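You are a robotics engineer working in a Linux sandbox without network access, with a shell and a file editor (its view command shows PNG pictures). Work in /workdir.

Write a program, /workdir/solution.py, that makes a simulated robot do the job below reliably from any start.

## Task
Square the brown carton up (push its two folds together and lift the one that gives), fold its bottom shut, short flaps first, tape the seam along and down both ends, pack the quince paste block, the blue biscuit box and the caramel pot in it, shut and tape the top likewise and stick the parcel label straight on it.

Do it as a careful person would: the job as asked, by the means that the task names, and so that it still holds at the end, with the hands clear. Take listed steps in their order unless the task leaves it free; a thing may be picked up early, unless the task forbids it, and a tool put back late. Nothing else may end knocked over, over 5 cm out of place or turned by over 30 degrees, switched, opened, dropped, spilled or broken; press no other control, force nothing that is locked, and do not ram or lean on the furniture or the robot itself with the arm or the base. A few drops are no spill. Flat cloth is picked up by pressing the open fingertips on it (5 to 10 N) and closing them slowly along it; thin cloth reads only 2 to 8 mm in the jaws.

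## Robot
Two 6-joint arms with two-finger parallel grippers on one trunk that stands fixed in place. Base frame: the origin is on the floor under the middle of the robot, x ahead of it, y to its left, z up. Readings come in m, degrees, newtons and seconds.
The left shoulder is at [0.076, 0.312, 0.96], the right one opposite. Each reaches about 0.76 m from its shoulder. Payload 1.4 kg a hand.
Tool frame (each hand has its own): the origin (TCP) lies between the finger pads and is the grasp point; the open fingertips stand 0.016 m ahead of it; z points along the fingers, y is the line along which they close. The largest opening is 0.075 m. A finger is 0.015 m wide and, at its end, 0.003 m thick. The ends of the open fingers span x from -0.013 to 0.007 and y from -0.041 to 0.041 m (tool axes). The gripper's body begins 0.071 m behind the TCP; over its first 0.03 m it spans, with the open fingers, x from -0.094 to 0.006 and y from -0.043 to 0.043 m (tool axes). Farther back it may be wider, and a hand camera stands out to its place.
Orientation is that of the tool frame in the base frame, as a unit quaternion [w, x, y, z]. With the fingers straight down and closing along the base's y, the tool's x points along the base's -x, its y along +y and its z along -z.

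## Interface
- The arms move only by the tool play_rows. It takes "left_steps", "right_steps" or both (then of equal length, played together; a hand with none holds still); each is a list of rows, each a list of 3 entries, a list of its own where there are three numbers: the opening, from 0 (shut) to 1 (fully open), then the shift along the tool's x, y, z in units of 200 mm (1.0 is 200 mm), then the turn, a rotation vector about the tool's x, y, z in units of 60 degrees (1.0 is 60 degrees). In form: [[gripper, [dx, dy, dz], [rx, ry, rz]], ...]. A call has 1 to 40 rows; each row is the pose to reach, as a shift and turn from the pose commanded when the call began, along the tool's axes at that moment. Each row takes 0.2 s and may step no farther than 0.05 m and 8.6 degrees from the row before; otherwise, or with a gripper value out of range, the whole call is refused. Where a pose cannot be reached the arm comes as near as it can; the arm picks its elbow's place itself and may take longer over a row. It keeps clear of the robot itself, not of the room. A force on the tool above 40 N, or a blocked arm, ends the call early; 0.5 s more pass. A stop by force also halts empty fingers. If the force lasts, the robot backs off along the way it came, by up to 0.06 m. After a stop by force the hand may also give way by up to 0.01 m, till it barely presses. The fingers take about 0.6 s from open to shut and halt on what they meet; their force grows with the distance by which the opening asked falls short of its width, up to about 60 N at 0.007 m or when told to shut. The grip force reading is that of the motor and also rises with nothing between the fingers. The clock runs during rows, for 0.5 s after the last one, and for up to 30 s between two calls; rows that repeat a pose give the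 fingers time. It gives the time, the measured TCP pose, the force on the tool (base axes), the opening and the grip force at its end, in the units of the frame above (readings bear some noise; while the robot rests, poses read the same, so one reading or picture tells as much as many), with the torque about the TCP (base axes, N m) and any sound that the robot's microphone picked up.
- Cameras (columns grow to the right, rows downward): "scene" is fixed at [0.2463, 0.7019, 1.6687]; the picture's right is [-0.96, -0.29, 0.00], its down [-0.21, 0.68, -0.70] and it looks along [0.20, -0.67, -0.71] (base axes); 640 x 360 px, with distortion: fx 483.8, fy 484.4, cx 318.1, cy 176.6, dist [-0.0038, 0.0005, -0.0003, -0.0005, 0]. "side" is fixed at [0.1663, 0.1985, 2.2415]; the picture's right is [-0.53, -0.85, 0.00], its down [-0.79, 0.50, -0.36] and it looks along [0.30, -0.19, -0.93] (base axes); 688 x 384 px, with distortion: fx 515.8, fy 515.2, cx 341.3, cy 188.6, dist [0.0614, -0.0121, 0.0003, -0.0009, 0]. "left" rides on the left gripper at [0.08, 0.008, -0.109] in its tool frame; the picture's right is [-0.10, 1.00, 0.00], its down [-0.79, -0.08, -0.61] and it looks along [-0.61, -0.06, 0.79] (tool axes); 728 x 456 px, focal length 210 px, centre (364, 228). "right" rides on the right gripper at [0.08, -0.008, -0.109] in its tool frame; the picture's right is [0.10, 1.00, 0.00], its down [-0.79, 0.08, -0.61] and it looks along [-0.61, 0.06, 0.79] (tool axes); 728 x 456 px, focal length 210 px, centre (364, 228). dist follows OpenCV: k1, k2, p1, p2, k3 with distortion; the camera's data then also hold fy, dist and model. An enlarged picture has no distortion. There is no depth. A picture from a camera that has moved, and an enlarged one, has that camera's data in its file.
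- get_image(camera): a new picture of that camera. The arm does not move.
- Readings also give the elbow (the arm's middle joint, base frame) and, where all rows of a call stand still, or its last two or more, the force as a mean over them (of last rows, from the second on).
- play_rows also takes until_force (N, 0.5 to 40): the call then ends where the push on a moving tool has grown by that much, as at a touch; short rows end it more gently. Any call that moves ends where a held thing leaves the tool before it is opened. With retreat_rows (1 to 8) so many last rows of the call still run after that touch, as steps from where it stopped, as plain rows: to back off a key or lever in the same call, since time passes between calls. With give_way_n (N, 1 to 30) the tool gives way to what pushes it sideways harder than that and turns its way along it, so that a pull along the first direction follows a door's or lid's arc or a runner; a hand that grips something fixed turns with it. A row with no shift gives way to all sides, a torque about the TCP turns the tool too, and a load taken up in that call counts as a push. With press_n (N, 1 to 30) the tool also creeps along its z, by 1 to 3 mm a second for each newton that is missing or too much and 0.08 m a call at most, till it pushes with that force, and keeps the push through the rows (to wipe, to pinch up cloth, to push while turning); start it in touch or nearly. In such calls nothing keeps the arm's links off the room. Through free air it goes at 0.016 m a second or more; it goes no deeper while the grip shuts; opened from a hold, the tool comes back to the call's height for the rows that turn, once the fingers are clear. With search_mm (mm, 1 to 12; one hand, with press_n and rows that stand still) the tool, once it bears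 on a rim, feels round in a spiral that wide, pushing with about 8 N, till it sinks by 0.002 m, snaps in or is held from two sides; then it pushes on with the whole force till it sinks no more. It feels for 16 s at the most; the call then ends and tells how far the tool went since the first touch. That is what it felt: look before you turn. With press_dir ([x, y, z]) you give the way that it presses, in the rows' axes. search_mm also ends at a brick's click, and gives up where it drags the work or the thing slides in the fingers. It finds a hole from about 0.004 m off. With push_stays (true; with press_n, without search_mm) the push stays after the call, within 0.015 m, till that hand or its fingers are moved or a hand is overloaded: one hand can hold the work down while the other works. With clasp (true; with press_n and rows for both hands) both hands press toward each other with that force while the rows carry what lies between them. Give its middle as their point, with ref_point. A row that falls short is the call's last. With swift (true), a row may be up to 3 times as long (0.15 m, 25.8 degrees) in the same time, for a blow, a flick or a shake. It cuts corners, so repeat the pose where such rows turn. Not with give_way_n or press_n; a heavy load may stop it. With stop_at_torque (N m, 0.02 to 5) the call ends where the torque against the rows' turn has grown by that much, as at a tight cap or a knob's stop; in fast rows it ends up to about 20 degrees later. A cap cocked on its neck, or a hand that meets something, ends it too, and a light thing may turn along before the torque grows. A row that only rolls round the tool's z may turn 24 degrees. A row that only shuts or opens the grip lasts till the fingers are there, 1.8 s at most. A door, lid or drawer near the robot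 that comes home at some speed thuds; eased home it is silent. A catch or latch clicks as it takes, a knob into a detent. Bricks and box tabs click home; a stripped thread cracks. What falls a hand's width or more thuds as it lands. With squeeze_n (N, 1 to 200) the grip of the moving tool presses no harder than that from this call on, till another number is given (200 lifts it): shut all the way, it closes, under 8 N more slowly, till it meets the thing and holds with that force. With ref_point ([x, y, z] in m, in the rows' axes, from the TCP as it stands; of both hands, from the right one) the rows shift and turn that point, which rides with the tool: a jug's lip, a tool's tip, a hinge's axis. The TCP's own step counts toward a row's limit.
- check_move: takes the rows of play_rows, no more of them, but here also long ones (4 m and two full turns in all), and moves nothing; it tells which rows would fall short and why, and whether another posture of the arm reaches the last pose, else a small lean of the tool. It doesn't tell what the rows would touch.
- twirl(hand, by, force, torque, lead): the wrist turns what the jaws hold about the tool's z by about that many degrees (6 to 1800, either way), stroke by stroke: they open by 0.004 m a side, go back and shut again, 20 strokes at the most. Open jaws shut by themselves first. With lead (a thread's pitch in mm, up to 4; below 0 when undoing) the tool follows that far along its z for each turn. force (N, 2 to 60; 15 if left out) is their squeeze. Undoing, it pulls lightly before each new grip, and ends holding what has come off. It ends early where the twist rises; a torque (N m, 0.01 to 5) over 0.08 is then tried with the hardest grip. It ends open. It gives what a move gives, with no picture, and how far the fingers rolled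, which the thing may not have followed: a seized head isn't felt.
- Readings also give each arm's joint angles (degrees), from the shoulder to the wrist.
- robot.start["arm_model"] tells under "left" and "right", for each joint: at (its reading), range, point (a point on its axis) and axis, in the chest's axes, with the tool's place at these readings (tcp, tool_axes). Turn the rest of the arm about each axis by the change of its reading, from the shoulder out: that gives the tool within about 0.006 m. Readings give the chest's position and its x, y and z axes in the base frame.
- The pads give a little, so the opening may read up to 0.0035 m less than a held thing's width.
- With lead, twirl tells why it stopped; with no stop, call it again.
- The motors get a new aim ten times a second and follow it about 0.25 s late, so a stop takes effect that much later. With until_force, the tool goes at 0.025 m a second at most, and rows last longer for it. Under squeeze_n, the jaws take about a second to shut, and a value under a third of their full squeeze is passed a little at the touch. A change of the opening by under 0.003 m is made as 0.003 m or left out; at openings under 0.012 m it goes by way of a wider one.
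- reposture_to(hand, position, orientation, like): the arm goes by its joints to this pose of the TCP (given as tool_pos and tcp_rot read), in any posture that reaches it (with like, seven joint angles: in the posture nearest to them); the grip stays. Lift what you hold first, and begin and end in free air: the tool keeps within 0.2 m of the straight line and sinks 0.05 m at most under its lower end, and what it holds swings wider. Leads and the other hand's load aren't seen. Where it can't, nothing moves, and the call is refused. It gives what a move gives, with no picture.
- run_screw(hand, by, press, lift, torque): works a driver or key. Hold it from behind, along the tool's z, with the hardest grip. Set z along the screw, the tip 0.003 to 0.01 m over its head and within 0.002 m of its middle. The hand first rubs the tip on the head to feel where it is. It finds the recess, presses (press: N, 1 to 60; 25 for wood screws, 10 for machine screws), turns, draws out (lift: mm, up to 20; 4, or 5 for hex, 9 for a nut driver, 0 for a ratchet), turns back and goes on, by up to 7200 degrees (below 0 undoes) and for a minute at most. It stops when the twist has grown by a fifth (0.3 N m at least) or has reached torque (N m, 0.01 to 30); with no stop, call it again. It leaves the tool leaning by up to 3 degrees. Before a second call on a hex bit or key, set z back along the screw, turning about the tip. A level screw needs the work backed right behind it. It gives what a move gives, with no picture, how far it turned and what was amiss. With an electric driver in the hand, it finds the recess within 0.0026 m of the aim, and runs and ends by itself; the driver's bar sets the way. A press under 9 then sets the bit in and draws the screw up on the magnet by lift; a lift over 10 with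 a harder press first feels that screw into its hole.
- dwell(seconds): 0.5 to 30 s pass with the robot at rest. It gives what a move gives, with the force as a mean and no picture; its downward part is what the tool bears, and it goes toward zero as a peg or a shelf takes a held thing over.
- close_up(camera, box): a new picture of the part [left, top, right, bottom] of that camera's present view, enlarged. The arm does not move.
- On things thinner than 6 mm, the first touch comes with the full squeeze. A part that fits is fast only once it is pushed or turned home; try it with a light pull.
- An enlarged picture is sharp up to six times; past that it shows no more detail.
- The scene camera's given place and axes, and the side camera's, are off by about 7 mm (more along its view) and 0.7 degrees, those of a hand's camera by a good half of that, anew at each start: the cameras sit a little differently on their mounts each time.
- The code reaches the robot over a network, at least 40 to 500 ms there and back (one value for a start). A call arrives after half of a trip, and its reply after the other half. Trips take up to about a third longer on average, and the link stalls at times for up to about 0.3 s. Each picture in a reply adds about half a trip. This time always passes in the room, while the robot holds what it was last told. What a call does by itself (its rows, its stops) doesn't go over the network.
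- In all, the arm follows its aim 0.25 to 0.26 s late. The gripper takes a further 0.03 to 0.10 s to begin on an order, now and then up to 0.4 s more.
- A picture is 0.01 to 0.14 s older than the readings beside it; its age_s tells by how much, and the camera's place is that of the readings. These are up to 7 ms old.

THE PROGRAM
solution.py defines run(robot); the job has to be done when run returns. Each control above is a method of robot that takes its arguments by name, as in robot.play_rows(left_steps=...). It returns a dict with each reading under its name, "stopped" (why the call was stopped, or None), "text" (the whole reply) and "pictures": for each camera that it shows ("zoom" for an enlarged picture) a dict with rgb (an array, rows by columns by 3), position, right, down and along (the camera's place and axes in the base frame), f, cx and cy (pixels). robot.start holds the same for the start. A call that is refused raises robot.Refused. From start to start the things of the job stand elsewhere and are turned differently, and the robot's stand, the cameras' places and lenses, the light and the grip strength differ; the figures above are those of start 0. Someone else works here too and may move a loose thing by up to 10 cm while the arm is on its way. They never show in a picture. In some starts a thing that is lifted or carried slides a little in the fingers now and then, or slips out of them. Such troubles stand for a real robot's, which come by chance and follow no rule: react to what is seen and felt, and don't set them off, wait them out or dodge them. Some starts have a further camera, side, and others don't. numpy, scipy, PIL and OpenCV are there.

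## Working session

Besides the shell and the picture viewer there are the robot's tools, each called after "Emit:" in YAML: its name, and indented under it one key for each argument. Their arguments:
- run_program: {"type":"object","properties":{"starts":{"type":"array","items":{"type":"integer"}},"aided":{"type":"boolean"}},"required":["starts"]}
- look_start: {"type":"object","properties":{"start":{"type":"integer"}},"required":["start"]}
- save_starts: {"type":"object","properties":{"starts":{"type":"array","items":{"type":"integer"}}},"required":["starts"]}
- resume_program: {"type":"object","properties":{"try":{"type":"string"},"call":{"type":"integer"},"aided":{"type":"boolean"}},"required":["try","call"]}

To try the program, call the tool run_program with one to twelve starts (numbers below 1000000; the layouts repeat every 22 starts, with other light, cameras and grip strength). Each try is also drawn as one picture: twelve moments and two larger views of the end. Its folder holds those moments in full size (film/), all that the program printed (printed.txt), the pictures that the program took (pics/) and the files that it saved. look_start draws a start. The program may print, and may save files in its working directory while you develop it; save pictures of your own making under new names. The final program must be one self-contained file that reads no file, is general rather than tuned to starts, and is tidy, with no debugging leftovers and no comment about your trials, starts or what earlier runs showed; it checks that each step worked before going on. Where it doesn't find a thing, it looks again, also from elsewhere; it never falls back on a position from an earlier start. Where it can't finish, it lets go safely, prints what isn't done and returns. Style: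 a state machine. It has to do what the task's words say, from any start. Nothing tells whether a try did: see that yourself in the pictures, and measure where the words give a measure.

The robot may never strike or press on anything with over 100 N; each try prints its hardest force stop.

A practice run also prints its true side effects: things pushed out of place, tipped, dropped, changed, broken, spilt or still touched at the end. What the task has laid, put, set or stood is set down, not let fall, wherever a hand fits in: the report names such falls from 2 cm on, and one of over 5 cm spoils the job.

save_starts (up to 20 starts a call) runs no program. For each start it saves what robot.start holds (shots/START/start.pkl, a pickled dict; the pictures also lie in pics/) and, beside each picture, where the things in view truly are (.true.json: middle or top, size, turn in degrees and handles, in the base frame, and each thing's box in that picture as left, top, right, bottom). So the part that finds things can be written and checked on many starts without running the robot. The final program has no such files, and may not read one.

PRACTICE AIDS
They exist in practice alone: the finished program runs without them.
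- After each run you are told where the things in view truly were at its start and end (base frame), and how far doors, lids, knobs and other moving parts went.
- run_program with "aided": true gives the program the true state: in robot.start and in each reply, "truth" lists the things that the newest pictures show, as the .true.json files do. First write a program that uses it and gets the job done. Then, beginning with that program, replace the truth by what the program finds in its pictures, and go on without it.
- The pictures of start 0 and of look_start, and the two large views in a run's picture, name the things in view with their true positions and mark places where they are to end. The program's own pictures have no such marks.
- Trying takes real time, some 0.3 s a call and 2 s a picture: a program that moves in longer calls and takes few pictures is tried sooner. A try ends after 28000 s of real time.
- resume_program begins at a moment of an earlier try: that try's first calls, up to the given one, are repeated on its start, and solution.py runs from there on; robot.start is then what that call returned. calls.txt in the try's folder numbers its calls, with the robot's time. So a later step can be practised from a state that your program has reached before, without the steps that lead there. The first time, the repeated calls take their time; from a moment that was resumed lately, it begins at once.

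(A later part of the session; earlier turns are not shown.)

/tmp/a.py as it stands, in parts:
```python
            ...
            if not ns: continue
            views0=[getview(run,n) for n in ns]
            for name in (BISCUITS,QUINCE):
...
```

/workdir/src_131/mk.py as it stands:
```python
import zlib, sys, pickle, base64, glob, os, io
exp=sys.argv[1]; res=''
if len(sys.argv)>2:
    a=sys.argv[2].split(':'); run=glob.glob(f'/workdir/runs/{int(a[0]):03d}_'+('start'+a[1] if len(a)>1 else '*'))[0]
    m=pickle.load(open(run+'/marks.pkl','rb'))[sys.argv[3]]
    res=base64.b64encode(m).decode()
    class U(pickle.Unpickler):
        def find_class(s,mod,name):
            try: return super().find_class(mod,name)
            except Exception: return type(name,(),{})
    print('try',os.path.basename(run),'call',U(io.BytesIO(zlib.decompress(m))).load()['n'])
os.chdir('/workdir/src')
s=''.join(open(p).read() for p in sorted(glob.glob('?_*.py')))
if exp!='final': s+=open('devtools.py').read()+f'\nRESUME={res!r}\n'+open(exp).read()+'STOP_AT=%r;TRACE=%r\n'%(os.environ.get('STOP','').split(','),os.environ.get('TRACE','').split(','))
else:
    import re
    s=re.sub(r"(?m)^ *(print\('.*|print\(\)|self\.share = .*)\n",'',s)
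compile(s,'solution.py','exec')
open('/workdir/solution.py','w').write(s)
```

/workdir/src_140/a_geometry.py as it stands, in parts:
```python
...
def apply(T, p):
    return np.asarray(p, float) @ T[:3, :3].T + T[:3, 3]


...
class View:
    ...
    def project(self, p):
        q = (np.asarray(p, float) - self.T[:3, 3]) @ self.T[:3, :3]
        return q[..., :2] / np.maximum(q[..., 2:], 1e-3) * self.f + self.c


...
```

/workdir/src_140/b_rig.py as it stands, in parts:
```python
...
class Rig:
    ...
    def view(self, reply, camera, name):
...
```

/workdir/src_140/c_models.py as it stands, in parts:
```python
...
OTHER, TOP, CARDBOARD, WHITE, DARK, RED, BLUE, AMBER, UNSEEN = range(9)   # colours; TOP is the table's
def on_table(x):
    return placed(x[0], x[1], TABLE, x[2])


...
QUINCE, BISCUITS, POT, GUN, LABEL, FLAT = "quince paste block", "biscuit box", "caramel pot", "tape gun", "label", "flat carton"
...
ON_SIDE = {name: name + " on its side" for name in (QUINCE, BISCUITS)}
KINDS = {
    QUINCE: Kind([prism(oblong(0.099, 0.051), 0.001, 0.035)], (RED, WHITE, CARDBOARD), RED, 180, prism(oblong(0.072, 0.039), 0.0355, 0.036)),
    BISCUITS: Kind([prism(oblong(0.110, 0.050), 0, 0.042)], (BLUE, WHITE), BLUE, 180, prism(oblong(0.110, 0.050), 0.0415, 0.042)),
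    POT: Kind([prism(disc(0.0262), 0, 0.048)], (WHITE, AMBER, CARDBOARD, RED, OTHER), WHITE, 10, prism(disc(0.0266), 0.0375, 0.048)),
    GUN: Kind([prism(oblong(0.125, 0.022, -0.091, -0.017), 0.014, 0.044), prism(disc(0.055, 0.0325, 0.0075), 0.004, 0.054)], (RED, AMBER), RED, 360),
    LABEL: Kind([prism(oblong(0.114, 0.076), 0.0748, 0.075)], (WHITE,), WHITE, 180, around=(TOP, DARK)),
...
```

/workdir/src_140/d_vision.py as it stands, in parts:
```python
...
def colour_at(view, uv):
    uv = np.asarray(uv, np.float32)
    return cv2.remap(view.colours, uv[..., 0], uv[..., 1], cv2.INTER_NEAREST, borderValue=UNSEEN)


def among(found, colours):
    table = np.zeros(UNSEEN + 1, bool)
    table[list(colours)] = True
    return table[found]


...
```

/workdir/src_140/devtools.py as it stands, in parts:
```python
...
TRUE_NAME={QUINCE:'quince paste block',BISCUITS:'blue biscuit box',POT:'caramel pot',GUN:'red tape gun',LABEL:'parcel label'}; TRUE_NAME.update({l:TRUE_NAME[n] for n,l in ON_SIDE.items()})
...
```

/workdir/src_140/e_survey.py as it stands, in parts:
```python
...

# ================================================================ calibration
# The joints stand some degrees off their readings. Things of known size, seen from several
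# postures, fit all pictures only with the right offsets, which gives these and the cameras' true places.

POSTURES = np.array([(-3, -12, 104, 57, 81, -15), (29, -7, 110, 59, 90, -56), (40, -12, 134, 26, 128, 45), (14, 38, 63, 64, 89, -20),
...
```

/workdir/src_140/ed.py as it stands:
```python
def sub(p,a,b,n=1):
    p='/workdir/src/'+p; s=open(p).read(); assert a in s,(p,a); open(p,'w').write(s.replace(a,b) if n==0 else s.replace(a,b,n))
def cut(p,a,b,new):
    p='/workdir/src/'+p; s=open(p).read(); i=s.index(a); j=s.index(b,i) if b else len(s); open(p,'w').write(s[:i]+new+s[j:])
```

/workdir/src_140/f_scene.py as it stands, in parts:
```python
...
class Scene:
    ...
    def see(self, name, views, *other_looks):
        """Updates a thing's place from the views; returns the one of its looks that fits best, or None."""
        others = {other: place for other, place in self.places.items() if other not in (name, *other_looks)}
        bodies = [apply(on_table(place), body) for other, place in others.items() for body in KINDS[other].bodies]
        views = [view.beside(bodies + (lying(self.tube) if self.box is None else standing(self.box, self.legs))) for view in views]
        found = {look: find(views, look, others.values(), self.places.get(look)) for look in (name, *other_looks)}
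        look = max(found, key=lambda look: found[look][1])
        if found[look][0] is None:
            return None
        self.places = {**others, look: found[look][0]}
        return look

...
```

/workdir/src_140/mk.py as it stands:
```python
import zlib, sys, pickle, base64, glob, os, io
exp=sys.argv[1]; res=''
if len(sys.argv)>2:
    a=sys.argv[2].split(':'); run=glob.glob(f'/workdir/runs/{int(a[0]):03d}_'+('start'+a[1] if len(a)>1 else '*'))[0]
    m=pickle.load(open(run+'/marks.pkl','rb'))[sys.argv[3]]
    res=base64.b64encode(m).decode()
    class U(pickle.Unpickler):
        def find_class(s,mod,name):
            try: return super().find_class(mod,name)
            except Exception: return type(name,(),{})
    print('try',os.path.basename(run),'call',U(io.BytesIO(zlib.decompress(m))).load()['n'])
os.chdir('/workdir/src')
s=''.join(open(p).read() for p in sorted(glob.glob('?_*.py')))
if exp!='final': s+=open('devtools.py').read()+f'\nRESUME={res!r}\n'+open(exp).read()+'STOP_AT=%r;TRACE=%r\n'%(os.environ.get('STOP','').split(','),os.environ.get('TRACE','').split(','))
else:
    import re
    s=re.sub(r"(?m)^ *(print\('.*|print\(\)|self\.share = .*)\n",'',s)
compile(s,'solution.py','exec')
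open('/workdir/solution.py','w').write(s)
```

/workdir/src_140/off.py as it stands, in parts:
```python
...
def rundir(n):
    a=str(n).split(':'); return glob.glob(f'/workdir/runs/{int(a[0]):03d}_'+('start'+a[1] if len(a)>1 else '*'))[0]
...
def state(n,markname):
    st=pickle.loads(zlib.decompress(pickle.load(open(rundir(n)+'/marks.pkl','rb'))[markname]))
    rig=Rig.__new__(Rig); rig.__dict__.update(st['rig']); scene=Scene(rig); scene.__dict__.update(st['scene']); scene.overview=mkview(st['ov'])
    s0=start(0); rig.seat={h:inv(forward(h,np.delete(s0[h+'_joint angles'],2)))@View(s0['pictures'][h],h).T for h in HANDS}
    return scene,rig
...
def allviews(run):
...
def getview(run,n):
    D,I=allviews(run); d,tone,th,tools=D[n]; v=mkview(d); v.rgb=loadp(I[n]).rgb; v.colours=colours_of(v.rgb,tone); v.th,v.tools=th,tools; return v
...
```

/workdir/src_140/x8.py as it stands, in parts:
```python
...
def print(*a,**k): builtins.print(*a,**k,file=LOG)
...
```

```bash
cd /workdir/src; sed -i 's/            views0=\[getview(run,n) for n in ns\]/            views0=[getview(run,n) for n in ns]\n            for v in views0: v.covered=np.zeros(v.colours.shape,"u1")/' /tmp/a.py; python3 /tmp/a.py 2>&1 | sed 's/np.float64//g; s/[()]//g' | grep -v "140:182"
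```

```text
093:10 recover137 b tilt 0 flat 0.92 side 0.71 [0.07, 1.0, 0.96, 0.98], [0.0, 0.0, 0.0, 0.0] [0.04, 0.93, 0.96, 0.98], [0.0, 0.0, 0.0, 0.0]
093:10 recover137 q tilt 90 flat 0.00 side 0.88 None [0.0, 0.0, 0.0, 0.0], [0.96, 1.0, 1.0, 1.0]
093:10 recover180 b tilt 0 flat 0.91 side 0.72 [0.27, 1.0, 0.96, 0.98], [0.0, 0.0, 0.0, 0.0] [0.29, 0.91, 0.93, 0.98], [0.0, 0.0, 0.0, 0.0]
093:10 recover180 q tilt 90 flat 0.00 side 0.87 None [0.0, 0.0, 0.0, 0.0], [0.98, 1.0, 1.0, 1.0]
093:10 recover218 b tilt 0 flat 0.92 side 0.74 [0.31, 1.0, 0.96, 1.0], [0.0, 0.0, 0.0, 0.0] [0.18, 0.96, 0.96, 0.98], [0.0, 0.0, 0.0, 0.0]
093:10 recover218 q tilt 90 flat 0.00 side 0.88 None [0.0, 0.0, 0.0, 0.0], [0.91, 0.96, 1.0, 1.0]
094:10 recover137 b tilt 0 flat 0.92 side 0.72 [0.07, 1.0, 0.96, 0.98], [0.0, 0.0, 0.0, 0.0] [0.04, 0.93, 0.96, 0.98], [0.0, 0.0, 0.0, 0.0]
094:10 recover137 q tilt 90 flat 0.00 side 0.86 None [0.0, 0.0, 0.0, 0.0], [0.98, 0.98, 1.0, 1.0]
094:10 recover197 b tilt 0 flat 0.91 side 0.78 [0.04, 1.0, 0.96, 0.98], [0.0, 0.0, 0.0, 0.0] [0.04, 1.0, 0.98, 0.91], [0.0, 0.0, 0.0, 0.0]
094:10 recover197 q tilt 90 flat 0.71 side 0.87 [0.0, 0.0, 0.0, 0.0], [1.0, 1.0, 1.0, 0.8] [0.0, 0.0, 0.0, 0.0], [1.0, 1.0, 1.0, 1.0]
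094:10 recover225 b tilt 0 flat 0.91 side 0.72 [0.31, 1.0, 0.93, 1.0], [0.0, 0.0, 0.0, 0.0] [0.24, 1.0, 0.96, 0.98], [0.0, 0.0, 0.0, 0.0]
094:10 recover225 q tilt 90 flat 0.69 side 0.86 [0.0, 0.0, 0.0, 0.0], [1.0, 0.93, 1.0, 0.8] [0.0, 0.0, 0.0, 0.0], [0.98, 0.93, 1.0, 1.0]
095:23 recover305 b tilt 0 flat 0.87 side 0.76 [0.0, 0.0, 0.04, 1.0], [0.0, 0.0, 0.0, 0.0] [0.0, 0.0, 0.02, 1.0], [0.0, 0.0, 0.0, 0.0]
095:23 recover305 q tilt 0 flat 0.88 side 0.00 [0.0, 1.0, 0.0, 1.0], [0.0, 0.0, 0.0, 0.0] None
095:36 recover91 b tilt 0 flat 0.88 side 0.67 [1.0, 1.0, 1.0, 1.0], [0.0, 0.0, 0.0, 0.0] [0.87, 0.47, 1.0, 1.0], [0.0, 0.0, 0.0, 0.0]
095:36 recover91 q tilt 0 flat 0.92 side 0.71 [0.93, 0.98, 1.0, 1.0], [0.0, 0.0, 0.0, 0.0] [0.51, 0.2, 0.8, 0.93], [0.0, 0.0, 0.0, 0.0]
095:36 recover130 b tilt 0 flat 0.88 side 0.64 [1.0, 0.98, 1.0, 1.0], [0.0, 0.0, 0.0, 0.0] [0.84, 0.42, 1.0, 1.0], [0.0, 0.0, 0.0, 0.0]
095:36 recover130 q tilt 0 flat 0.92 side 0.66 [0.93, 0.96, 1.0, 1.0], [0.0, 0.0, 0.0, 0.0] [0.51, 0.13, 0.8, 0.91], [0.0, 0.0, 0.0, 0.0]
095:36 recover169 b tilt 0 flat 0.88 side 0.69 [1.0, 1.0, 1.0, 1.0], [0.0, 0.0, 0.0, 0.0] [0.84, 0.44, 1.0, 1.0], [0.0, 0.0, 0.0, 0.0]
095:36 recover169 q tilt 0 flat 0.92 side 0.67 [0.93, 1.0, 1.0, 1.0], [0.0, 0.0, 0.0, 0.0] [0.51, 0.2, 0.78, 0.93], [0.0, 0.0, 0.0, 0.0]
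095:39 recover362 b tilt 0 flat 0.83 side 0.80 [1.0, 0.16, 0.98, 1.0], [0.0, 0.0, 0.0, 0.0] [1.0, 0.18, 1.0, 1.0], [0.0, 0.0, 0.0, 0.0]
095:39 recover362 q tilt 0 flat 0.93 side 0.00 [1.0, 0.0, 1.0, 1.0], [0.0, 0.0, 0.0, 0.0] None
097:26 recover340 b tilt 0 flat 0.87 side 0.80 [1.0, 0.18, 1.0, 1.0], [0.0, 0.0, 0.0, 0.0] [0.98, 0.22, 1.0, 1.0], [0.0, 0.0, 0.0, 0.0]
097:26 recover340 q tilt 0 flat 0.90 side 0.00 [0.07, 0.0, 1.0, 1.0], [0.0, 0.0, 0.0, 0.0] None
097:42 recover309 b tilt 0 flat 0.88 side 0.71 [0.96, 0.36, 0.96, 1.0], [0.0, 0.0, 0.0, 0.0] [0.96, 0.4, 0.93, 1.0], [0.0, 0.0, 0.0, 0.0]
097:42 recover309 q tilt 0 flat 0.90 side 0.00 [1.0, 0.71, 0.33, 1.0], [0.0, 0.0, 0.0, 0.0] None
097:42 recover384 b tilt 3 flat 0.74 side 0.00 [0.0, 0.64, 0.69, 1.0], [0.0, 0.0, 0.0, 0.0] None
097:42 recover384 q tilt 0 flat 0.91 side 0.00 [0.98, 0.64, 0.4, 1.0], [0.0, 0.0, 0.0, 0.0] None
097:58 recover90 b tilt 0 flat 0.92 side 0.75 [1.0, 1.0, 1.0, 0.98], [0.0, 0.0, 0.0, 0.0] [1.0, 0.67, 1.0, 0.98], [0.0, 0.0, 0.0, 0.0]
097:58 recover90 q tilt 0 flat 0.93 side 0.66 [1.0, 1.0, 1.0, 1.0], [0.0, 0.0, 0.0, 0.0] [0.71, 0.24, 0.89, 0.91], [0.0, 0.0, 0.09, 0.0]
097:58 recover129 b tilt 0 flat 0.92 side 0.74 [1.0, 0.98, 1.0, 0.98], [0.0, 0.0, 0.0, 0.0] [1.0, 0.53, 1.0, 0.98], [0.0, 0.0, 0.0, 0.0]
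097:58 recover129 q tilt 0 flat 0.93 side 0.63 [1.0, 0.96, 1.0, 1.0], [0.0, 0.0, 0.0, 0.0] [0.64, 0.22, 0.89, 0.89], [0.0, 0.0, 0.0, 0.0]
097:58 recover168 b tilt 0 flat 0.90 side 0.77 [1.0, 0.96, 1.0, 0.98], [0.0, 0.0, 0.0, 0.0] [0.98, 0.56, 1.0, 0.96], [0.0, 0.0, 0.0, 0.0]
097:58 recover168 q tilt 0 flat 0.93 side 0.00 [1.0, 1.0, 1.0, 1.0], [0.0, 0.0, 0.0, 0.0] None
100:21 recover334 b tilt 0 flat 0.88 side 0.80 [1.0, 0.31, 0.98, 1.0], [0.0, 0.0, 0.0, 0.0] [0.98, 0.29, 1.0, 1.0], [0.0, 0.0, 0.0, 0.0]
100:21 recover334 q tilt 0 flat 0.88 side 0.00 [0.27, 0.42, 0.64, 0.47], [0.0, 0.0, 0.0, 0.0] None
100:48 recover377 b tilt 3 flat 0.84 side 0.00 [0.91, 0.51, 0.64, 1.0], [0.0, 0.0, 0.0, 0.0] None
100:48 recover377 q tilt 0 flat 0.91 side 0.65 [0.84, 0.0, 1.0, 1.0], [0.0, 0.0, 0.0, 0.0] [0.0, 0.0, 0.0, 0.0], [0.13, 0.93, 0.76, 0.87]
112:50 recover339 b tilt 3 flat 0.82 side 0.00 [1.0, 0.49, 0.69, 1.0], [0.0, 0.0, 0.0, 0.0] None
112:50 recover339 q tilt 0 flat 0.90 side 0.73 [0.96, 0.27, 1.0, 1.0], [0.0, 0.0, 0.0, 0.0] [0.78, 0.22, 0.84, 1.0], [0.0, 0.0, 0.11, 0.0]
118:118 recover478 b tilt 3 flat 0.80 side 0.00 [1.0, 0.24, 0.47, 1.0], [0.0, 0.0, 0.0, 0.0] None
118:118 recover478 q tilt 0 flat 0.91 side 0.69 [1.0, 0.0, 1.0, 0.98], [0.0, 0.0, 0.0, 0.0] [1.0, 0.0, 0.89, 0.8], [0.0, 0.0, 0.11, 0.0]
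118:119 recover62 b tilt 0 flat 0.81 side 0.77 [1.0, 1.0, 0.98, 1.0], [0.0, 0.0, 0.0, 0.0] [1.0, 0.73, 0.98, 1.0], [0.0, 0.0, 0.0, 0.0]
118:119 recover62 q tilt 0 flat 0.92 side 0.71 [1.0, 1.0, 1.0, 1.0], [0.0, 0.0, 0.0, 0.0] [0.78, 0.78, 0.44, 1.0], [0.0, 0.07, 0.0, 0.0]
118:123 recover363 b tilt 3 flat 0.79 side 0.00 [0.98, 0.58, 0.73, 1.0], [0.0, 0.0, 0.0, 0.0] None
118:123 recover363 q tilt 0 flat 0.91 side 0.74 [0.91, 0.0, 1.0, 1.0], [0.0, 0.0, 0.0, 0.0] [0.67, 0.0, 1.0, 0.8], [0.0, 0.0, 0.0, 0.0]
129:134 recover101 b tilt 0 flat 0.77 side 0.67 [0.18, 1.0, 1.0, 1.0], [0.0, 0.0, 0.0, 0.0] [0.11, 1.0, 1.0, 1.0], [0.0, 0.0, 0.0, 0.0]
129:134 recover101 q tilt 0 flat 0.93 side 0.71 [0.98, 1.0, 1.0, 1.0], [0.0, 0.0, 0.0, 0.0] [0.8, 1.0, 0.51, 1.0], [0.07, 0.0, 0.0, 0.0]
132:149 recover374 b tilt 3 flat 0.76 side 0.00 [0.07, 0.71, 0.67, 1.0], [0.0, 0.0, 0.0, 0.0] None
132:149 recover374 q tilt 0 flat 0.88 side 0.00 [0.0, 0.0, 1.0, 1.0], [0.0, 0.0, 0.0, 0.0] None
```

```bash
cd /workdir/src; cat > /tmp/e.py <<'E'
from ed import *
sub('e_survey.py','''

# ================================================================ calibration
''','''

def face_up(views, name, place):
    """Whether a thing shows its white face on top."""
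    face = KINDS[name].face
    if place is None or face is None:
        return False
    patch = apply(on_table(place), [face * (s, s, 1) for s in (0.2, 0.4, 0.6)])
    return any(among(colour_at(view, view.project(patch)), (WHITE,)).mean() > 0.5 for view in views)


# ================================================================ calibration
''')
sub('f_scene.py','look = max(found, key=lambda look: found[look][1])','look = max(found, key=lambda look: found[look][1] + 0.15 * face_up(views, look, found[look][0]))')
E
PYTHONPATH=. python3 /tmp/e.py; cat > /tmp/b.py <<'E'
exec(open('/workdir/src/off.py').read())
for run in ('093:10','094:10','095:39','118:119','100:21','140:182'):
    d=rundir(run)
    marks=[k for k in pickle.load(open(d+'/marks.pkl','rb')) if k.startswith('recover')]
    D,I=allviews(run)
    for m in marks[:4]:
        scene,rig=state(run,m); first=int(m[7:])
        ns=sorted(n for n in D if n>=first and n in I)[:len(rig.cameras)]
        views=[getview(run,n) for n in ns]
        for v in views: v.covered=np.zeros(v.colours.shape,'u1')
        for name in (BISCUITS,QUINCE):
            print(run,m,views[0].th[TRUE_NAME[name]]['tilt'],scene.see(name,views[:3],ON_SIDE[name]),'|',scene.see(name,views,ON_SIDE[name]))
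E
python3 /tmp/b.py; STOP=spread python3 mk.py x8.py 140:182 recover318
```

```text
093:10 recover137 0 biscuit box | biscuit box
093:10 recover137 90 None | quince paste block on its side
093:10 recover180 0 biscuit box | biscuit box
093:10 recover180 90 quince paste block on its side | quince paste block on its side
093:10 recover218 0 biscuit box | biscuit box
093:10 recover218 90 quince paste block on its side | quince paste block on its side
093:10 recover256 0 biscuit box | biscuit box
093:10 recover256 90 quince paste block on its side | quince paste block on its side
094:10 recover137 0 biscuit box | biscuit box
094:10 recover137 90 quince paste block | quince paste block on its side
094:10 recover197 0 biscuit box | biscuit box
094:10 recover197 90 quince paste block on its side | quince paste block on its side
094:10 recover225 0 biscuit box | biscuit box
094:10 recover225 90 quince paste block on its side | quince paste block on its side
094:10 recover279 0 biscuit box | biscuit box
094:10 recover279 0 quince paste block | quince paste block
095:39 recover362 0 biscuit box | biscuit box
095:39 recover362 0 quince paste block | quince paste block
118:119 recover62 0 biscuit box | biscuit box
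118:119 recover62 0 quince paste block | quince paste block
100:21 recover334 0 biscuit box | biscuit box
100:21 recover334 0 quince paste block | quince paste block
140:182 recover318 0 biscuit box | biscuit box
140:182 recover318 0 quince paste block | quince paste block
140:182 recover359 0 biscuit box on its side | biscuit box
140:182 recover359 0 quince paste block | quince paste block
140:182 recover401 0 biscuit box on its side | biscuit box
140:182 recover401 0 quince paste block | quince paste block
140:182 recover444 0 biscuit box on its side | biscuit box
140:182 recover444 0 quince paste block | quince paste block
try 140_start182 call 318
```

```bash
cd /workdir/src; cat > /tmp/e.py <<'E'
from ed import *
cut('e_survey.py','def face_up(','\n\n# ================================================================ calibration','''def white_on_top(views, name, place):
    """Whether a thing shows its white face upward."""
    length, width, height = KINDS[name].size
    patch = apply(on_table(place), [[(x * length, y * width, height) for x in np.linspace(-0.3, 0.3, 9)] for y in np.linspace(-0.3, 0.3, 5)])
    return any(among(colour_at(view, view.project(patch)), (WHITE,)).mean() > 0.5 for view in views)
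''')
sub('f_scene.py','look = max(found, key=lambda look: found[look][1] + 0.15 * face_up(views, look, found[look][0]))',
'''tipped = [look for look in other_looks if found[look][0] is not None and not white_on_top(views, look, found[look][0])]
        look = max([name, *tipped], key=lambda look: found[look][1])''')
E
PYTHONPATH=. python3 /tmp/e.py; sed -n 22,38p e_survey.py;  python3 /tmp/b.py | grep -v "0 biscuit box | biscuit box$\|0 quince paste block | quince paste block$"; STOP=spread python3 mk.py x8.py 140:182 recover318
```

```text
def white_on_top(views, name, place):
    """Whether a thing shows its white face upward."""
    length, width, height = KINDS[name].size
    patch = apply(on_table(place), [[(x * length, y * width, height) for x in np.linspace(-0.3, 0.3, 9)] for y in np.linspace(-0.3, 0.3, 5)])
    return any(among(colour_at(view, view.project(patch)), (WHITE,)).mean() > 0.5 for view in views)


# ================================================================ calibration
# The joints stand some degrees off their readings. Things of known size, seen from several
# postures, fit all pictures only with the right offsets, which gives these and the cameras' true places.

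POSTURES = np.array([(-3, -12, 104, 57, 81, -15), (29, -7, 110, 59, 90, -56), (40, -12, 134, 26, 128, 45), (14, 38, 63, 64, 89, -20),
                     (9, 27, 62, 55, 72, 35), (-13, 40, 48, 70, 55, -35), (-30, -2, 110, 60, 52, 20), (-3, -8, 89, 51, 68, -75),
                     (7, -28, 102, 61, 80, -5), (25, 5, 80, 62, 105, 70)], float)

093:10 recover137 90 None | quince paste block on its side
093:10 recover180 90 quince paste block on its side | quince paste block on its side
093:10 recover218 90 quince paste block on its side | quince paste block on its side
093:10 recover256 90 quince paste block on its side | quince paste block on its side
094:10 recover137 90 quince paste block | quince paste block on its side
094:10 recover197 90 quince paste block on its side | quince paste block on its side
094:10 recover225 90 quince paste block on its side | quince paste block on its side
140:182 recover359 0 None | biscuit box
140:182 recover401 0 None | biscuit box
140:182 recover444 0 None | biscuit box
try 140_start182 call 318
```

Emit:
resume_program:
  try: "140_start182"
  call: 318
  aided: true

```text
start 182: the program ran to its end; ended at 615 s after 58 calls; force stops 0; side effects: none; picture: runs/141_start182/film.png
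truly, at the start (base frame, m): brown carton middle [0.489, -0.178, 0.742], turned -119.0 degrees; quince paste block middle [0.386, 0.178, 0.758], turned -8.0 degrees; brown carton inside top [0.45, -0.156, 0.813], turned -119.0 degrees; blue biscuit box middle [0.517, 0.248, 0.761], turned 111.0 degrees; caramel pot middle [0.55, 0.028, 0.764], turned -96.0 degrees; parcel label middle [0.678, 0.137, 0.815], turned -62.0 degrees; brown carton back bottom flap middle [0.345, -0.258, 0.751], turned to 0.0 degrees (shut 90.0, open 0.0); brown carton right bottom flap middle [0.331, -0.29, 0.744], turned to -0.0 degrees (shut 90.0, open 0.0); brown carton front bottom flap middle [0.413, -0.136, 0.742], turned to 0.0 degrees (shut 90.0, open 0.0); brown carton back wall middle [0.421, -0.3, 0.751], turned to 178.0 degrees (shut 90.0, open 0.0); brown carton left bottom flap middle [0.434, -0.107, 0.748], turned to 0.0 degrees (shut 90.0, open 0.0); brown carton right wall middle [0.403, -0.331, 0.744], turned to 2.0 degrees (shut 90.0, open 0.0); brown carton left wall middle [0.506, -0.147, 0.748], turned to 2.0 degrees (shut 90.0, open 0.0); brown carton back top flap middle [0.496, -0.342, 0.751], turned to 0.0 degrees (shut 90.0, open 0.0); brown carton right top flap middle [0.475, -0.371, 0.744], turned to -0.0 degrees (shut 90.0, open 0.0); brown carton front top flap middle [0.564, -0.22, 0.742], turned to 0.0 degrees (shut 90.0, open 0.0)
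truly, at the end (base frame, m): brown carton middle [0.351, 0.011, 0.792], turned 90.0 degrees; quince paste block middle [0.423, 0.034, 0.807], turned -90.0 degrees; brown carton inside top [0.422, 0.01, 0.748], turned 90.0 degrees; blue biscuit box middle [0.422, 0.041, 0.768], turned -90.0 degrees; caramel pot middle [0.426, -0.052, 0.771], turned -36.0 degrees; parcel label middle [0.678, 0.137, 0.815], turned -62.0 degrees; brown carton right top flap middle [0.423, 0.139, 0.868], turned to -35.8 degrees (shut 90.0, open 0.0); brown carton front top flap middle [0.35, 0.011, 0.879], turned to -0.6 degrees (shut 90.0, open 0.0); brown carton right wall middle [0.423, 0.118, 0.792], turned to 89.2 degrees (shut 90.0, open 0.0); brown carton left top flap middle [0.422, -0.118, 0.867], turned to -37.7 degrees (shut 90.0, open 0.0); brown carton back top flap middle [0.494, 0.011, 0.879], turned to -0.1 degrees (shut 90.0, open 0.0); brown carton right bottom flap middle [0.423, 0.082, 0.746], turned to 89.9 degrees (shut 90.0, open 0.0); brown carton left wall middle [0.422, -0.096, 0.792], turned to 89.2 degrees (shut 90.0, open 0.0); brown carton back wall middle [0.494, 0.011, 0.792], turned to 90.8 degrees (shut 90.0, open 0.0); brown carton front bottom flap middle [0.386, 0.01, 0.742], turned to 90.2 degrees (shut 90.0, open 0.0); brown carton back bottom flap middle [0.459, 0.011, 0.742], turned to 90.2 degrees (shut 90.0, open 0.0)
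truly, parts that move: brown carton back bottom flap turns from 90 (shut) to 0 (open) degrees: 0 at the start, -12.1 to 90.4 on the way, 90.2 at the end; brown carton right bottom flap turns from 90 (shut) to 0 (open) degrees: -0 at the start, -0 to 117.4 on the way, 89.9 at the end; brown carton front bottom flap turns from 90 (shut) to 0 (open) degrees: 0 at the start, 0 to 90.4 on the way, 90.2 at the end; brown carton back wall turns from 90 (shut) to 0 (open) degrees: 178 at the start, 45 to 178 on the way, 90.8 at the end; brown carton left bottom flap turns from 90 (shut) to 0 (open) degrees: 0 at the start, 0 to 117.8 on the way, 89.9 at the end; brown carton right wall turns from 90 (shut) to 0 (open) degrees: 2 at the start, 2 to 135 on the way, 89.2 at the end; brown carton left wall turns from 90 (shut) to 0 (open) degrees: 2 at the start, 2 to 135 on the way, 89.2 at the end; brown carton back top flap turns from 90 (shut) to 0 (open) degrees: 0 at the start, -3.6 to 2.9 on the way, -0.1 at the end
smooth run 3 6
```

```bash
cd /workdir/src; python3 mk.py final; python3 lint.py; python3 fake.py 0 2>&1 | tail -5; cp -r /workdir/src /workdir/src_142; cp /workdir/solution.py /workdir/solution_142.py; grep -c "print(" /workdir/solution.py; grep -n "print(\|open(\|truth\|pickle" /workdir/solution.py; df -h /workdir | tail -1
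```

```text
unused globals []
attrs only stored []
lines 2657 longest 178 over140 25 triple 0
never loaded []
['survey', 'clear', 'drag', 'square', 'stand', 'first_flaps', 'second_flap', 'tape', 'turn', 'place', 'flare', 'pack', 'pack', 'pack', 'spread', 'first_flaps', 'second_flap', 'tape', 'label', 'smooth'] 452 calls, t 728, cpu 11 9 (0,0,0) 0.89
   label (0.0,0.0,0.0) 0.89
The job is done.

10
1078:def footprint(name):
1127:    balls = footprint(name)
1162:        if (out_of_way(scene, name, spot, 0.008) and clearance(S, footprint(name), taken) > (0.028 if roomy else 0.016)
1255:        if all(scene.support(T[:2, 3]) > 0.02 and clearance(T, footprint(name), blocks) > 0.014
1308:        return (scene.support(flat[:2, 3]) > 0.04 and clearance(flat, footprint(name), blocks) > 0.02
1363:        in_lane = clearance(on_table(scene.places[other]), footprint(other), lanes(scene, other)) < 0.012
2330:            print(f"The {name} stays as it has fallen into the carton.")
2475:                print(f"{state}: {trouble}")
2479:        print("The job is done." if state == "finished" else f"Given up at '{state}'. Not done: {', '.join(missing)}.")
2517:                print(f"letting go: {trouble}")
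/dev/vda        252G   36G   46G  44% /
```

Emit:
run_program:
  starts: [186,187,188,189,190,191,192,193,194,195,196,197]

```text
start 186: the program ran to its end; ended at 998 s after 539 calls; force stops 0; side effects: none; picture: runs/142_start186/film.png
truly, at the start (base frame, m): brown carton middle [0.455, -0.154, 0.742], turned -81.0 degrees; quince paste block middle [0.459, 0.045, 0.758], turned -88.0 degrees; brown carton inside top [0.411, -0.161, 0.813], turned -81.0 degrees; blue biscuit box middle [0.495, 0.232, 0.761], turned -64.0 degrees; caramel pot middle [0.326, 0.126, 0.764], turned -66.0 degrees; parcel label middle [0.642, 0.044, 0.815], turned -95.0 degrees; brown carton front bottom flap middle [0.37, -0.168, 0.742], turned to 0.0 degrees (shut 90.0, open 0.0); brown carton left bottom flap middle [0.368, -0.133, 0.748], turned to 0.0 degrees (shut 90.0, open 0.0); brown carton back bottom flap middle [0.393, -0.306, 0.751], turned to 0.0 degrees (shut 90.0, open 0.0); brown carton left wall middle [0.45, -0.119, 0.748], turned to 2.0 degrees (shut 90.0, open 0.0); brown carton right bottom flap middle [0.403, -0.34, 0.744], turned to -0.0 degrees (shut 90.0, open 0.0); brown carton back wall middle [0.478, -0.292, 0.751], turned to 178.0 degrees (shut 90.0, open 0.0); brown carton right wall middle [0.484, -0.327, 0.744], turned to 2.0 degrees (shut 90.0, open 0.0); brown carton left top flap middle [0.531, -0.106, 0.748], turned to 0.0 degrees (shut 90.0, open 0.0); brown carton front top flap middle [0.541, -0.14, 0.742], turned to 0.0 degrees (shut 90.0, open 0.0); brown carton back top flap middle [0.563, -0.278, 0.751], turned to 0.0 degrees (shut 90.0, open 0.0)
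truly, at the end (base frame, m): brown carton middle [0.514, -0.105, 0.792], turned -10.0 degrees; quince paste block middle [0.518, -0.177, 0.806], turned 171.0 degrees; brown carton inside top [0.502, -0.175, 0.748], turned -10.0 degrees; blue biscuit box middle [0.546, -0.181, 0.769], turned 171.0 degrees; caramel pot middle [0.439, -0.166, 0.771], turned -45.0 degrees; parcel label middle [0.51, -0.148, 0.845], turned -100.0 degrees; brown carton left top flap middle [0.433, -0.163, 0.839], turned to 89.9 degrees (shut 90.0, open 0.0); brown carton back top flap middle [0.498, -0.211, 0.843], turned to 90.2 degrees (shut 90.0, open 0.0); brown carton left wall middle [0.398, -0.158, 0.792], turned to 89.3 degrees (shut 90.0, open 0.0); brown carton back wall middle [0.492, -0.247, 0.792], turned to 90.7 degrees (shut 90.0, open 0.0); brown carton front top flap middle [0.508, -0.14, 0.843], turned to 90.2 degrees (shut 90.0, open 0.0); brown carton right top flap middle [0.573, -0.188, 0.839], turned to 89.9 degrees (shut 90.0, open 0.0); brown carton left bottom flap middle [0.433, -0.163, 0.745], turned to 89.7 degrees (shut 90.0, open 0.0); brown carton back bottom flap middle [0.498, -0.211, 0.742], turned to 90.0 degrees (shut 90.0, open 0.0); red tape gun middle [0.501, -0.507, 0.769], turned -5.0 degrees; brown carton right wall middle [0.609, -0.193, 0.792], turned to 89.3 degrees (shut 90.0, open 0.0)
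truly, parts that move: brown carton front bottom flap turns from 90 (shut) to 0 (open) degrees: 0 at the start, 0 to 90.4 on the way, 90 at the end; brown carton left bottom flap turns from 90 (shut) to 0 (open) degrees: 0 at the start, 0 to 117.5 on the way, 89.7 at the end; brown carton back bottom flap turns from 90 (shut) to 0 (open) degrees: 0 at the start, -12.6 to 90.4 on the way, 90 at the end; brown carton left wall turns from 90 (shut) to 0 (open) degrees: 2 at the start, 2 to 135 on the way, 89.3 at the end; brown carton right bottom flap turns from 90 (shut) to 0 (open) degrees: -0 at the start, -0 to 118 on the way, 89.7 at the end; brown carton back wall turns from 90 (shut) to 0 (open) degrees: 178 at the start, 45 to 178 on the way, 90.7 at the end; brown carton right wall turns from 90 (shut) to 0 (open) degrees: 2 at the start, 2 to 135 on the way, 89.3 at the end; brown carton left top flap turns from 90 (shut) to 0 (open) degrees: 0 at the start, -74 to 117.9 on the way, 89.9 at the end
The job is done.

start 187: the program ran to its end; ended at 1099 s after 569 calls; force stops 0; side effects: none; picture: runs/142_start187/film.png
truly, at the start (base frame, m): brown carton middle [0.486, -0.162, 0.742], turned -90.0 degrees; quince paste block middle [0.439, 0.041, 0.758], turned -58.0 degrees; brown carton inside top [0.441, -0.161, 0.813], turned -90.0 degrees; blue biscuit box middle [0.517, 0.211, 0.761], turned 54.0 degrees; caramel pot middle [0.538, 0.083, 0.764], turned 161.0 degrees; parcel label middle [0.696, 0.039, 0.815], turned -100.0 degrees; brown carton front bottom flap middle [0.399, -0.161, 0.742], turned to 0.0 degrees (shut 90.0, open 0.0); brown carton left bottom flap middle [0.404, -0.126, 0.748], turned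 to 0.0 degrees (shut 90.0, open 0.0); brown carton back bottom flap middle [0.399, -0.301, 0.751], turned to 0.0 degrees (shut 90.0, open 0.0); brown carton right bottom flap middle [0.402, -0.336, 0.744], turned to -0.0 degrees (shut 90.0, open 0.0); brown carton left wall middle [0.486, -0.127, 0.748], turned to 2.0 degrees (shut 90.0, open 0.0); brown carton back wall middle [0.485, -0.302, 0.751], turned to 178.0 degrees (shut 90.0, open 0.0); brown carton right wall middle [0.485, -0.337, 0.744], turned to 2.0 degrees (shut 90.0, open 0.0); brown carton left top flap middle [0.568, -0.127, 0.748], turned to 0.0 degrees (shut 90.0, open 0.0); brown carton front top flap middle [0.572, -0.162, 0.742], turned to 0.0 degrees (shut 90.0, open 0.0); brown carton back top flap middle [0.571, -0.302, 0.751], turned to 0.0 degrees (shut 90.0, open 0.0)
truly, at the end (base frame, m): brown carton middle [0.489, -0.109, 0.792], turned -9.0 degrees; quince paste block middle [0.523, -0.188, 0.807], turned 171.0 degrees; brown carton inside top [0.477, -0.18, 0.748], turned -9.0 degrees; parcel label middle [0.484, -0.154, 0.845], turned -99.0 degrees; brown carton left top flap middle [0.408, -0.169, 0.839], turned to 89.9 degrees (shut 90.0, open 0.0); brown carton back top flap middle [0.473, -0.216, 0.843], turned to 90.2 degrees (shut 90.0, open 0.0); brown carton back wall middle [0.467, -0.251, 0.792], turned to 90.5 degrees (shut 90.0, open 0.0); brown carton left wall middle [0.372, -0.164, 0.792], turned to 89.5 degrees (shut 90.0, open 0.0); brown carton front top flap middle [0.483, -0.144, 0.843], turned to 90.2 degrees (shut 90.0, open 0.0); brown carton right top flap middle [0.548, -0.192, 0.839], turned to 89.9 degrees (shut 90.0, open 0.0); brown carton left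 bottom flap middle [0.408, -0.169, 0.745], turned to 89.7 degrees (shut 90.0, open 0.0); brown carton back bottom flap middle [0.473, -0.216, 0.742], turned to 90.0 degrees (shut 90.0, open 0.0); brown carton right wall middle [0.583, -0.197, 0.792], turned to 89.5 degrees (shut 90.0, open 0.0); brown carton front bottom flap middle [0.483, -0.144, 0.742], turned to 90.0 degrees (shut 90.0, open 0.0)
truly, parts that move: brown carton front bottom flap turns from 90 (shut) to 0 (open) degrees: 0 at the start, 0 to 90.4 on the way, 90 at the end; brown carton left bottom flap turns from 90 (shut) to 0 (open) degrees: 0 at the start, 0 to 117.9 on the way, 89.7 at the end; brown carton back bottom flap turns from 90 (shut) to 0 (open) degrees: 0 at the start, -12.5 to 90.4 on the way, 90 at the end; brown carton right bottom flap turns from 90 (shut) to 0 (open) degrees: -0 at the start, -0 to 117.4 on the way, 89.7 at the end; brown carton left wall turns from 90 (shut) to 0 (open) degrees: 2 at the start, 2 to 135 on the way, 89.5 at the end; brown carton back wall turns from 90 (shut) to 0 (open) degrees: 178 at the start, 45 to 178 on the way, 90.5 at the end; brown carton right wall turns from 90 (shut) to 0 (open) degrees: 2 at the start, 2 to 135 on the way, 89.5 at the end; brown carton left top flap turns from 90 (shut) to 0 (open) degrees: 0 at the start, -76.7 to 117.6 on the way, 89.9 at the end
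The job is done.

start 188: the program ran to its end; ended at 814 s after 485 calls; force stops 0; side effects: none; picture: runs/142_start188/film.png
truly, at the start (base frame, m): brown carton middle [0.411, -0.28, 0.742], turned -92.0 degrees; quince paste block middle [0.375, -0.099, 0.758], turned 145.0 degrees; brown carton inside top [0.367, -0.279, 0.813], turned -92.0 degrees; blue biscuit box middle [0.512, -0.082, 0.761], turned -44.0 degrees; caramel pot middle [0.483, 0.109, 0.764], turned -102.0 degrees; parcel label middle [0.651, -0.144, 0.815], turned -88.0 degrees; brown carton left bottom flap middle [0.33, -0.242, 0.748], turned to 0.0 degrees (shut 90.0, open 0.0); brown carton front bottom flap middle [0.325, -0.277, 0.742], turned to 0.0 degrees (shut 90.0, open 0.0); brown carton back bottom flap middle [0.32, -0.417, 0.751], turned to 0.0 degrees (shut 90.0, open 0.0); brown carton left wall middle [0.413, -0.245, 0.748], turned to 2.0 degrees (shut 90.0, open 0.0); brown carton right bottom flap middle [0.322, -0.452, 0.744], turned to -0.0 degrees (shut 90.0, open 0.0); brown carton back wall middle [0.406, -0.42, 0.751], turned to 178.0 degrees (shut 90.0, open 0.0); brown carton right wall middle [0.405, -0.455, 0.744], turned to 2.0 degrees (shut 90.0, open 0.0); brown carton left top flap middle [0.495, -0.248, 0.748], turned to 0.0 degrees (shut 90.0, open 0.0); brown carton front top flap middle [0.498, -0.283, 0.742], turned to 0.0 degrees (shut 90.0, open 0.0); brown carton back top flap middle [0.492, -0.423, 0.751], turned to 0.0 degrees (shut 90.0, open 0.0)
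truly, at the end (base frame, m): brown carton middle [0.346, 0.01, 0.792], turned 89.0 degrees; quince paste block middle [0.301, 0.196, 0.758], turned 179.0 degrees; brown carton inside top [0.418, 0.008, 0.748], turned 89.0 degrees; blue biscuit box middle [0.418, 0.033, 0.768], turned -92.0 degrees; caramel pot middle [0.422, -0.059, 0.771], turned -61.0 degrees; parcel label middle [0.651, -0.144, 0.815], turned -88.0 degrees; brown carton right top flap middle [0.42, 0.137, 0.868], turned to -36.6 degrees (shut 90.0, open 0.0); brown carton front top flap middle [0.346, 0.01, 0.879], turned to -0.7 degrees (shut 90.0, open 0.0); brown carton right wall middle [0.42, 0.116, 0.792], turned to 89.1 degrees (shut 90.0, open 0.0); brown carton left top flap middle [0.415, -0.119, 0.867], turned to -37.5 degrees (shut 90.0, open 0.0); brown carton back top flap middle [0.489, 0.009, 0.879], turned to 0.5 degrees (shut 90.0, open 0.0); brown carton right bottom flap middle [0.42, 0.08, 0.746], turned to 89.9 degrees (shut 90.0, open 0.0); brown carton left wall middle [0.415, -0.098, 0.792], turned to 89.1 degrees (shut 90.0, open 0.0); brown carton back wall middle [0.49, 0.008, 0.792], turned to 90.9 degrees (shut 90.0, open 0.0); brown carton front bottom flap middle [0.382, 0.009, 0.742], turned to 90.2 degrees (shut 90.0, open 0.0); brown carton back bottom flap middle [0.454, 0.009, 0.742], turned to 90.2 degrees (shut 90.0, open 0.0)
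truly, parts that move: brown carton left bottom flap turns from 90 (shut) to 0 (open) degrees: 0 at the start, 0 to 117.8 on the way, 89.9 at the end; brown carton front bottom flap turns from 90 (shut) to 0 (open) degrees: 0 at the start, 0 to 90.4 on the way, 90.2 at the end; brown carton back bottom flap turns from 90 (shut) to 0 (open) degrees: 0 at the start, -12.6 to 90.3 on the way, 90.2 at the end; brown carton left wall turns from 90 (shut) to 0 (open) degrees: 2 at the start, 2 to 135 on the way, 89.1 at the end; brown carton right bottom flap turns from 90 (shut) to 0 (open) degrees: -0 at the start, -0 to 117.3 on the way, 89.9 at the end; brown carton back wall turns from 90 (shut) to 0 (open) degrees: 178 at the start, 45 to 178 on the way, 90.9 at the end; brown carton right wall turns from 90 (shut) to 0 (open) degrees: 2 at the start, 2 to 135 on the way, 89.1 at the end; brown carton left top flap turns from 90 (shut) to 0 (open) degrees: 0 at the start, -76 to 3.5 on the way, -37.5 at the end
pack: the quince paste block can't be taken where it is
bring: the left hand can't get there
bring: the left hand can't get there
bring: the left hand can't get there
bring: the left hand can't get there
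bring: the left hand can't get there
bring: the left hand can't get there
Given up at 'recover'. Not done: quince paste block packed, top taped, labelled.

start 189: the program ran to its end; ended at 941 s after 577 calls; force stops 0; side effects: none; picture: runs/142_start189/film.png
truly, at the start (base frame, m): brown carton middle [0.475, -0.08, 0.742], turned -90.0 degrees; quince paste block middle [0.361, 0.182, 0.758], turned -178.0 degrees; brown carton inside top [0.43, -0.08, 0.813], turned -90.0 degrees; blue biscuit box middle [0.61, 0.275, 0.761], turned -114.0 degrees; caramel pot middle [0.45, 0.358, 0.764], turned 125.0 degrees; parcel label middle [0.665, 0.11, 0.815], turned -90.0 degrees; brown carton left bottom flap middle [0.393, -0.045, 0.748], turned to 0.0 degrees (shut 90.0, open 0.0); brown carton front bottom flap middle [0.389, -0.08, 0.742], turned to 0.0 degrees (shut 90.0, open 0.0); brown carton back bottom flap middle [0.389, -0.22, 0.751], turned to 0.0 degrees (shut 90.0, open 0.0); brown carton left wall middle [0.475, -0.045, 0.748], turned to 2.0 degrees (shut 90.0, open 0.0); brown carton back wall middle [0.475, -0.22, 0.751], turned to 178.0 degrees (shut 90.0, open 0.0); brown carton left top flap middle [0.557, -0.045, 0.748], turned to 0.0 degrees (shut 90.0, open 0.0); brown carton front top flap middle [0.561, -0.08, 0.742], turned to 0.0 degrees (shut 90.0, open 0.0); brown carton back top flap middle [0.561, -0.22, 0.751], turned to 0.0 degrees (shut 90.0, open 0.0)
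truly, at the end (base frame, m): brown carton middle [0.496, -0.106, 0.792], turned -10.0 degrees; quince paste block middle [0.507, -0.183, 0.806], turned -9.0 degrees; brown carton inside top [0.484, -0.177, 0.748], turned -10.0 degrees; blue biscuit box middle [0.513, -0.183, 0.768], turned 170.0 degrees; caramel pot middle [0.423, -0.171, 0.771], turned 11.0 degrees; parcel label middle [0.488, -0.151, 0.845], turned -99.0 degrees; brown carton left top flap middle [0.414, -0.165, 0.839], turned to 89.9 degrees (shut 90.0, open 0.0); brown carton back top flap middle [0.479, -0.213, 0.843], turned to 90.2 degrees (shut 90.0, open 0.0); brown carton back wall middle [0.473, -0.248, 0.792], turned to 90.3 degrees (shut 90.0, open 0.0); brown carton left wall middle [0.379, -0.159, 0.792], turned to 89.7 degrees (shut 90.0, open 0.0); brown carton front top flap middle [0.49, -0.141, 0.843], turned to 90.3 degrees (shut 90.0, open 0.0); brown carton right top flap middle [0.555, -0.189, 0.839], turned to 89.9 degrees (shut 90.0, open 0.0); brown carton left bottom flap middle [0.414, -0.165, 0.745], turned to 89.7 degrees (shut 90.0, open 0.0); brown carton back bottom flap middle [0.479, -0.213, 0.742], turned to 90.0 degrees (shut 90.0, open 0.0); red tape gun middle [0.511, -0.469, 0.769], turned 9.0 degrees; brown carton right wall middle [0.59, -0.195, 0.792], turned to 89.7 degrees (shut 90.0, open 0.0)
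truly, parts that move: brown carton left bottom flap turns from 90 (shut) to 0 (open) degrees: 0 at the start, -0.1 to 117.8 on the way, 89.7 at the end; brown carton front bottom flap turns from 90 (shut) to 0 (open) degrees: 0 at the start, -2 to 90.4 on the way, 90 at the end; brown carton back bottom flap turns from 90 (shut) to 0 (open) degrees: 0 at the start, -11.7 to 90.4 on the way, 90 at the end; brown carton left wall turns from 90 (shut) to 0 (open) degrees: 2 at the start, 2 to 135 on the way, 89.7 at the end; brown carton back wall turns from 90 (shut) to 0 (open) degrees: 178 at the start, 45 to 178 on the way, 90.3 at the end; brown carton left top flap turns from 90 (shut) to 0 (open) degrees: 0 at the start, -73.4 to 117.5 on the way, 89.9 at the end; brown carton front top flap turns from 90 (shut) to 0 (open) degrees: 0 at the start, -20.4 to 90.4 on the way, 90.3 at the end; brown carton back top flap turns from 90 (shut) to 0 (open) degrees: 0 at the start, -16.9 to 90.4 on the way, 90.2 at the end
clear: the biscuit box can't be taken where it is
The job is done.

start 190: the program ran to its end; ended at 968 s after 560 calls; force stops 0; side effects: none; picture: runs/142_start190/film.png
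truly, at the start (base frame, m): brown carton middle [0.475, -0.18, 0.742], turned -90.0 degrees; quince paste block middle [0.586, 0.156, 0.758], turned 172.0 degrees; brown carton inside top [0.43, -0.18, 0.813], turned -90.0 degrees; blue biscuit box middle [0.396, 0.177, 0.761], turned 178.0 degrees; caramel pot middle [0.63, -0.091, 0.764], turned -176.0 degrees; parcel label middle [0.665, 0.01, 0.815], turned -90.0 degrees; brown carton back bottom flap middle [0.389, -0.32, 0.751], turned to 0.0 degrees (shut 90.0, open 0.0); brown carton front bottom flap middle [0.389, -0.18, 0.742], turned to 0.0 degrees (shut 90.0, open 0.0); brown carton back wall middle [0.475, -0.32, 0.751], turned to 178.0 degrees (shut 90.0, open 0.0); brown carton left bottom flap middle [0.393, -0.145, 0.748], turned to 0.0 degrees (shut 90.0, open 0.0); brown carton left wall middle [0.475, -0.145, 0.748], turned to 2.0 degrees (shut 90.0, open 0.0); brown carton back top flap middle [0.561, -0.32, 0.751], turned to 0.0 degrees (shut 90.0, open 0.0); brown carton front top flap middle [0.561, -0.18, 0.742], turned to 0.0 degrees (shut 90.0, open 0.0); brown carton left top flap middle [0.557, -0.145, 0.748], turned to 0.0 degrees (shut 90.0, open 0.0); red tape gun middle [0.514, -0.566, 0.769], turned 10.0 degrees; label feeder middle [0.691, 0.01, 0.777], turned -90.0 degrees
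truly, at the end (base frame, m): brown carton middle [0.507, -0.099, 0.792], turned -8.0 degrees; quince paste block middle [0.515, -0.176, 0.806], turned -8.0 degrees; brown carton inside top [0.497, -0.17, 0.748], turned -8.0 degrees; blue biscuit box middle [0.522, -0.18, 0.767], turned -8.0 degrees; caramel pot middle [0.429, -0.167, 0.771], turned 101.0 degrees; parcel label middle [0.499, -0.14, 0.845], turned -97.0 degrees; brown carton left top flap middle [0.426, -0.16, 0.839], turned to 89.9 degrees (shut 90.0, open 0.0); brown carton back top flap middle [0.491, -0.206, 0.843], turned to 90.2 degrees (shut 90.0, open 0.0); brown carton back wall middle [0.486, -0.241, 0.792], turned to 90.1 degrees (shut 90.0, open 0.0); brown carton left wall middle [0.391, -0.155, 0.792], turned to 89.9 degrees (shut 90.0, open 0.0); brown carton front top flap middle [0.502, -0.135, 0.843], turned to 90.2 degrees (shut 90.0, open 0.0); brown carton right top flap middle [0.567, -0.181, 0.839], turned to 89.9 degrees (shut 90.0, open 0.0); brown carton left bottom flap middle [0.426, -0.16, 0.745], turned to 89.7 degrees (shut 90.0, open 0.0); brown carton back bottom flap middle [0.491, -0.206, 0.742], turned to 90.0 degrees (shut 90.0, open 0.0); brown carton right wall middle [0.602, -0.186, 0.792], turned to 89.9 degrees (shut 90.0, open 0.0); brown carton front bottom flap middle [0.502, -0.135, 0.742], turned to 90.0 degrees (shut 90.0, open 0.0)
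truly, parts that move: brown carton back bottom flap turns from 90 (shut) to 0 (open) degrees: 0 at the start, -12 to 90.4 on the way, 90 at the end; brown carton front bottom flap turns from 90 (shut) to 0 (open) degrees: 0 at the start, -0.9 to 90.4 on the way, 90 at the end; brown carton back wall turns from 90 (shut) to 0 (open) degrees: 178 at the start, 45 to 178 on the way, 90.1 at the end; brown carton left bottom flap turns from 90 (shut) to 0 (open) degrees: 0 at the start, 0 to 117.3 on the way, 89.7 at the end; brown carton left wall turns from 90 (shut) to 0 (open) degrees: 2 at the start, 2 to 135 on the way, 89.9 at the end; brown carton back top flap turns from 90 (shut) to 0 (open) degrees: 0 at the start, -14.9 to 90.4 on the way, 90.2 at the end; brown carton front top flap turns from 90 (shut) to 0 (open) degrees: 0 at the start, -19.7 to 90.4 on the way, 90.2 at the end; brown carton left top flap turns from 90 (shut) to 0 (open) degrees: 0 at the start, -77.5 to 117.1 on the way, 89.9 at the end
The job is done.

start 191: the program ran to its end; ended at 895 s after 539 calls; force stops 0; side effects: none; picture: runs/142_start191/film.png
truly, at the start (base frame, m): brown carton middle [0.504, -0.199, 0.742], turned -91.0 degrees; quince paste block middle [0.656, 0.097, 0.758], turned -137.0 degrees; brown carton inside top [0.459, -0.198, 0.813], turned -91.0 degrees; blue biscuit box middle [0.498, 0.011, 0.761], turned -131.0 degrees; caramel pot middle [0.545, 0.233, 0.764], turned -57.0 degrees; parcel label middle [0.708, -0.081, 0.815], turned -90.0 degrees; brown carton front bottom flap middle [0.417, -0.197, 0.742], turned to 0.0 degrees (shut 90.0, open 0.0); brown carton left bottom flap middle [0.422, -0.162, 0.748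], turned to 0.0 degrees (shut 90.0, open 0.0); brown carton back bottom flap middle [0.414, -0.337, 0.751], turned to 0.0 degrees (shut 90.0, open 0.0); brown carton right bottom flap middle [0.417, -0.372, 0.744], turned to -0.0 degrees (shut 90.0, open 0.0); brown carton left wall middle [0.504, -0.164, 0.748], turned to 2.0 degrees (shut 90.0, open 0.0); brown carton back wall middle [0.501, -0.339, 0.751], turned to 178.0 degrees (shut 90.0, open 0.0); brown carton right wall middle [0.5, -0.374, 0.744], turned to 2.0 degrees (shut 90.0, open 0.0); brown carton left top flap middle [0.587, -0.166, 0.748], turned to 0.0 degrees (shut 90.0, open 0.0); brown carton front top flap middle [0.59, -0.201, 0.742], turned to 0.0 degrees (shut 90.0, open 0.0); brown carton back top flap middle [0.587, -0.341, 0.751], turned to 0.0 degrees (shut 90.0, open 0.0)
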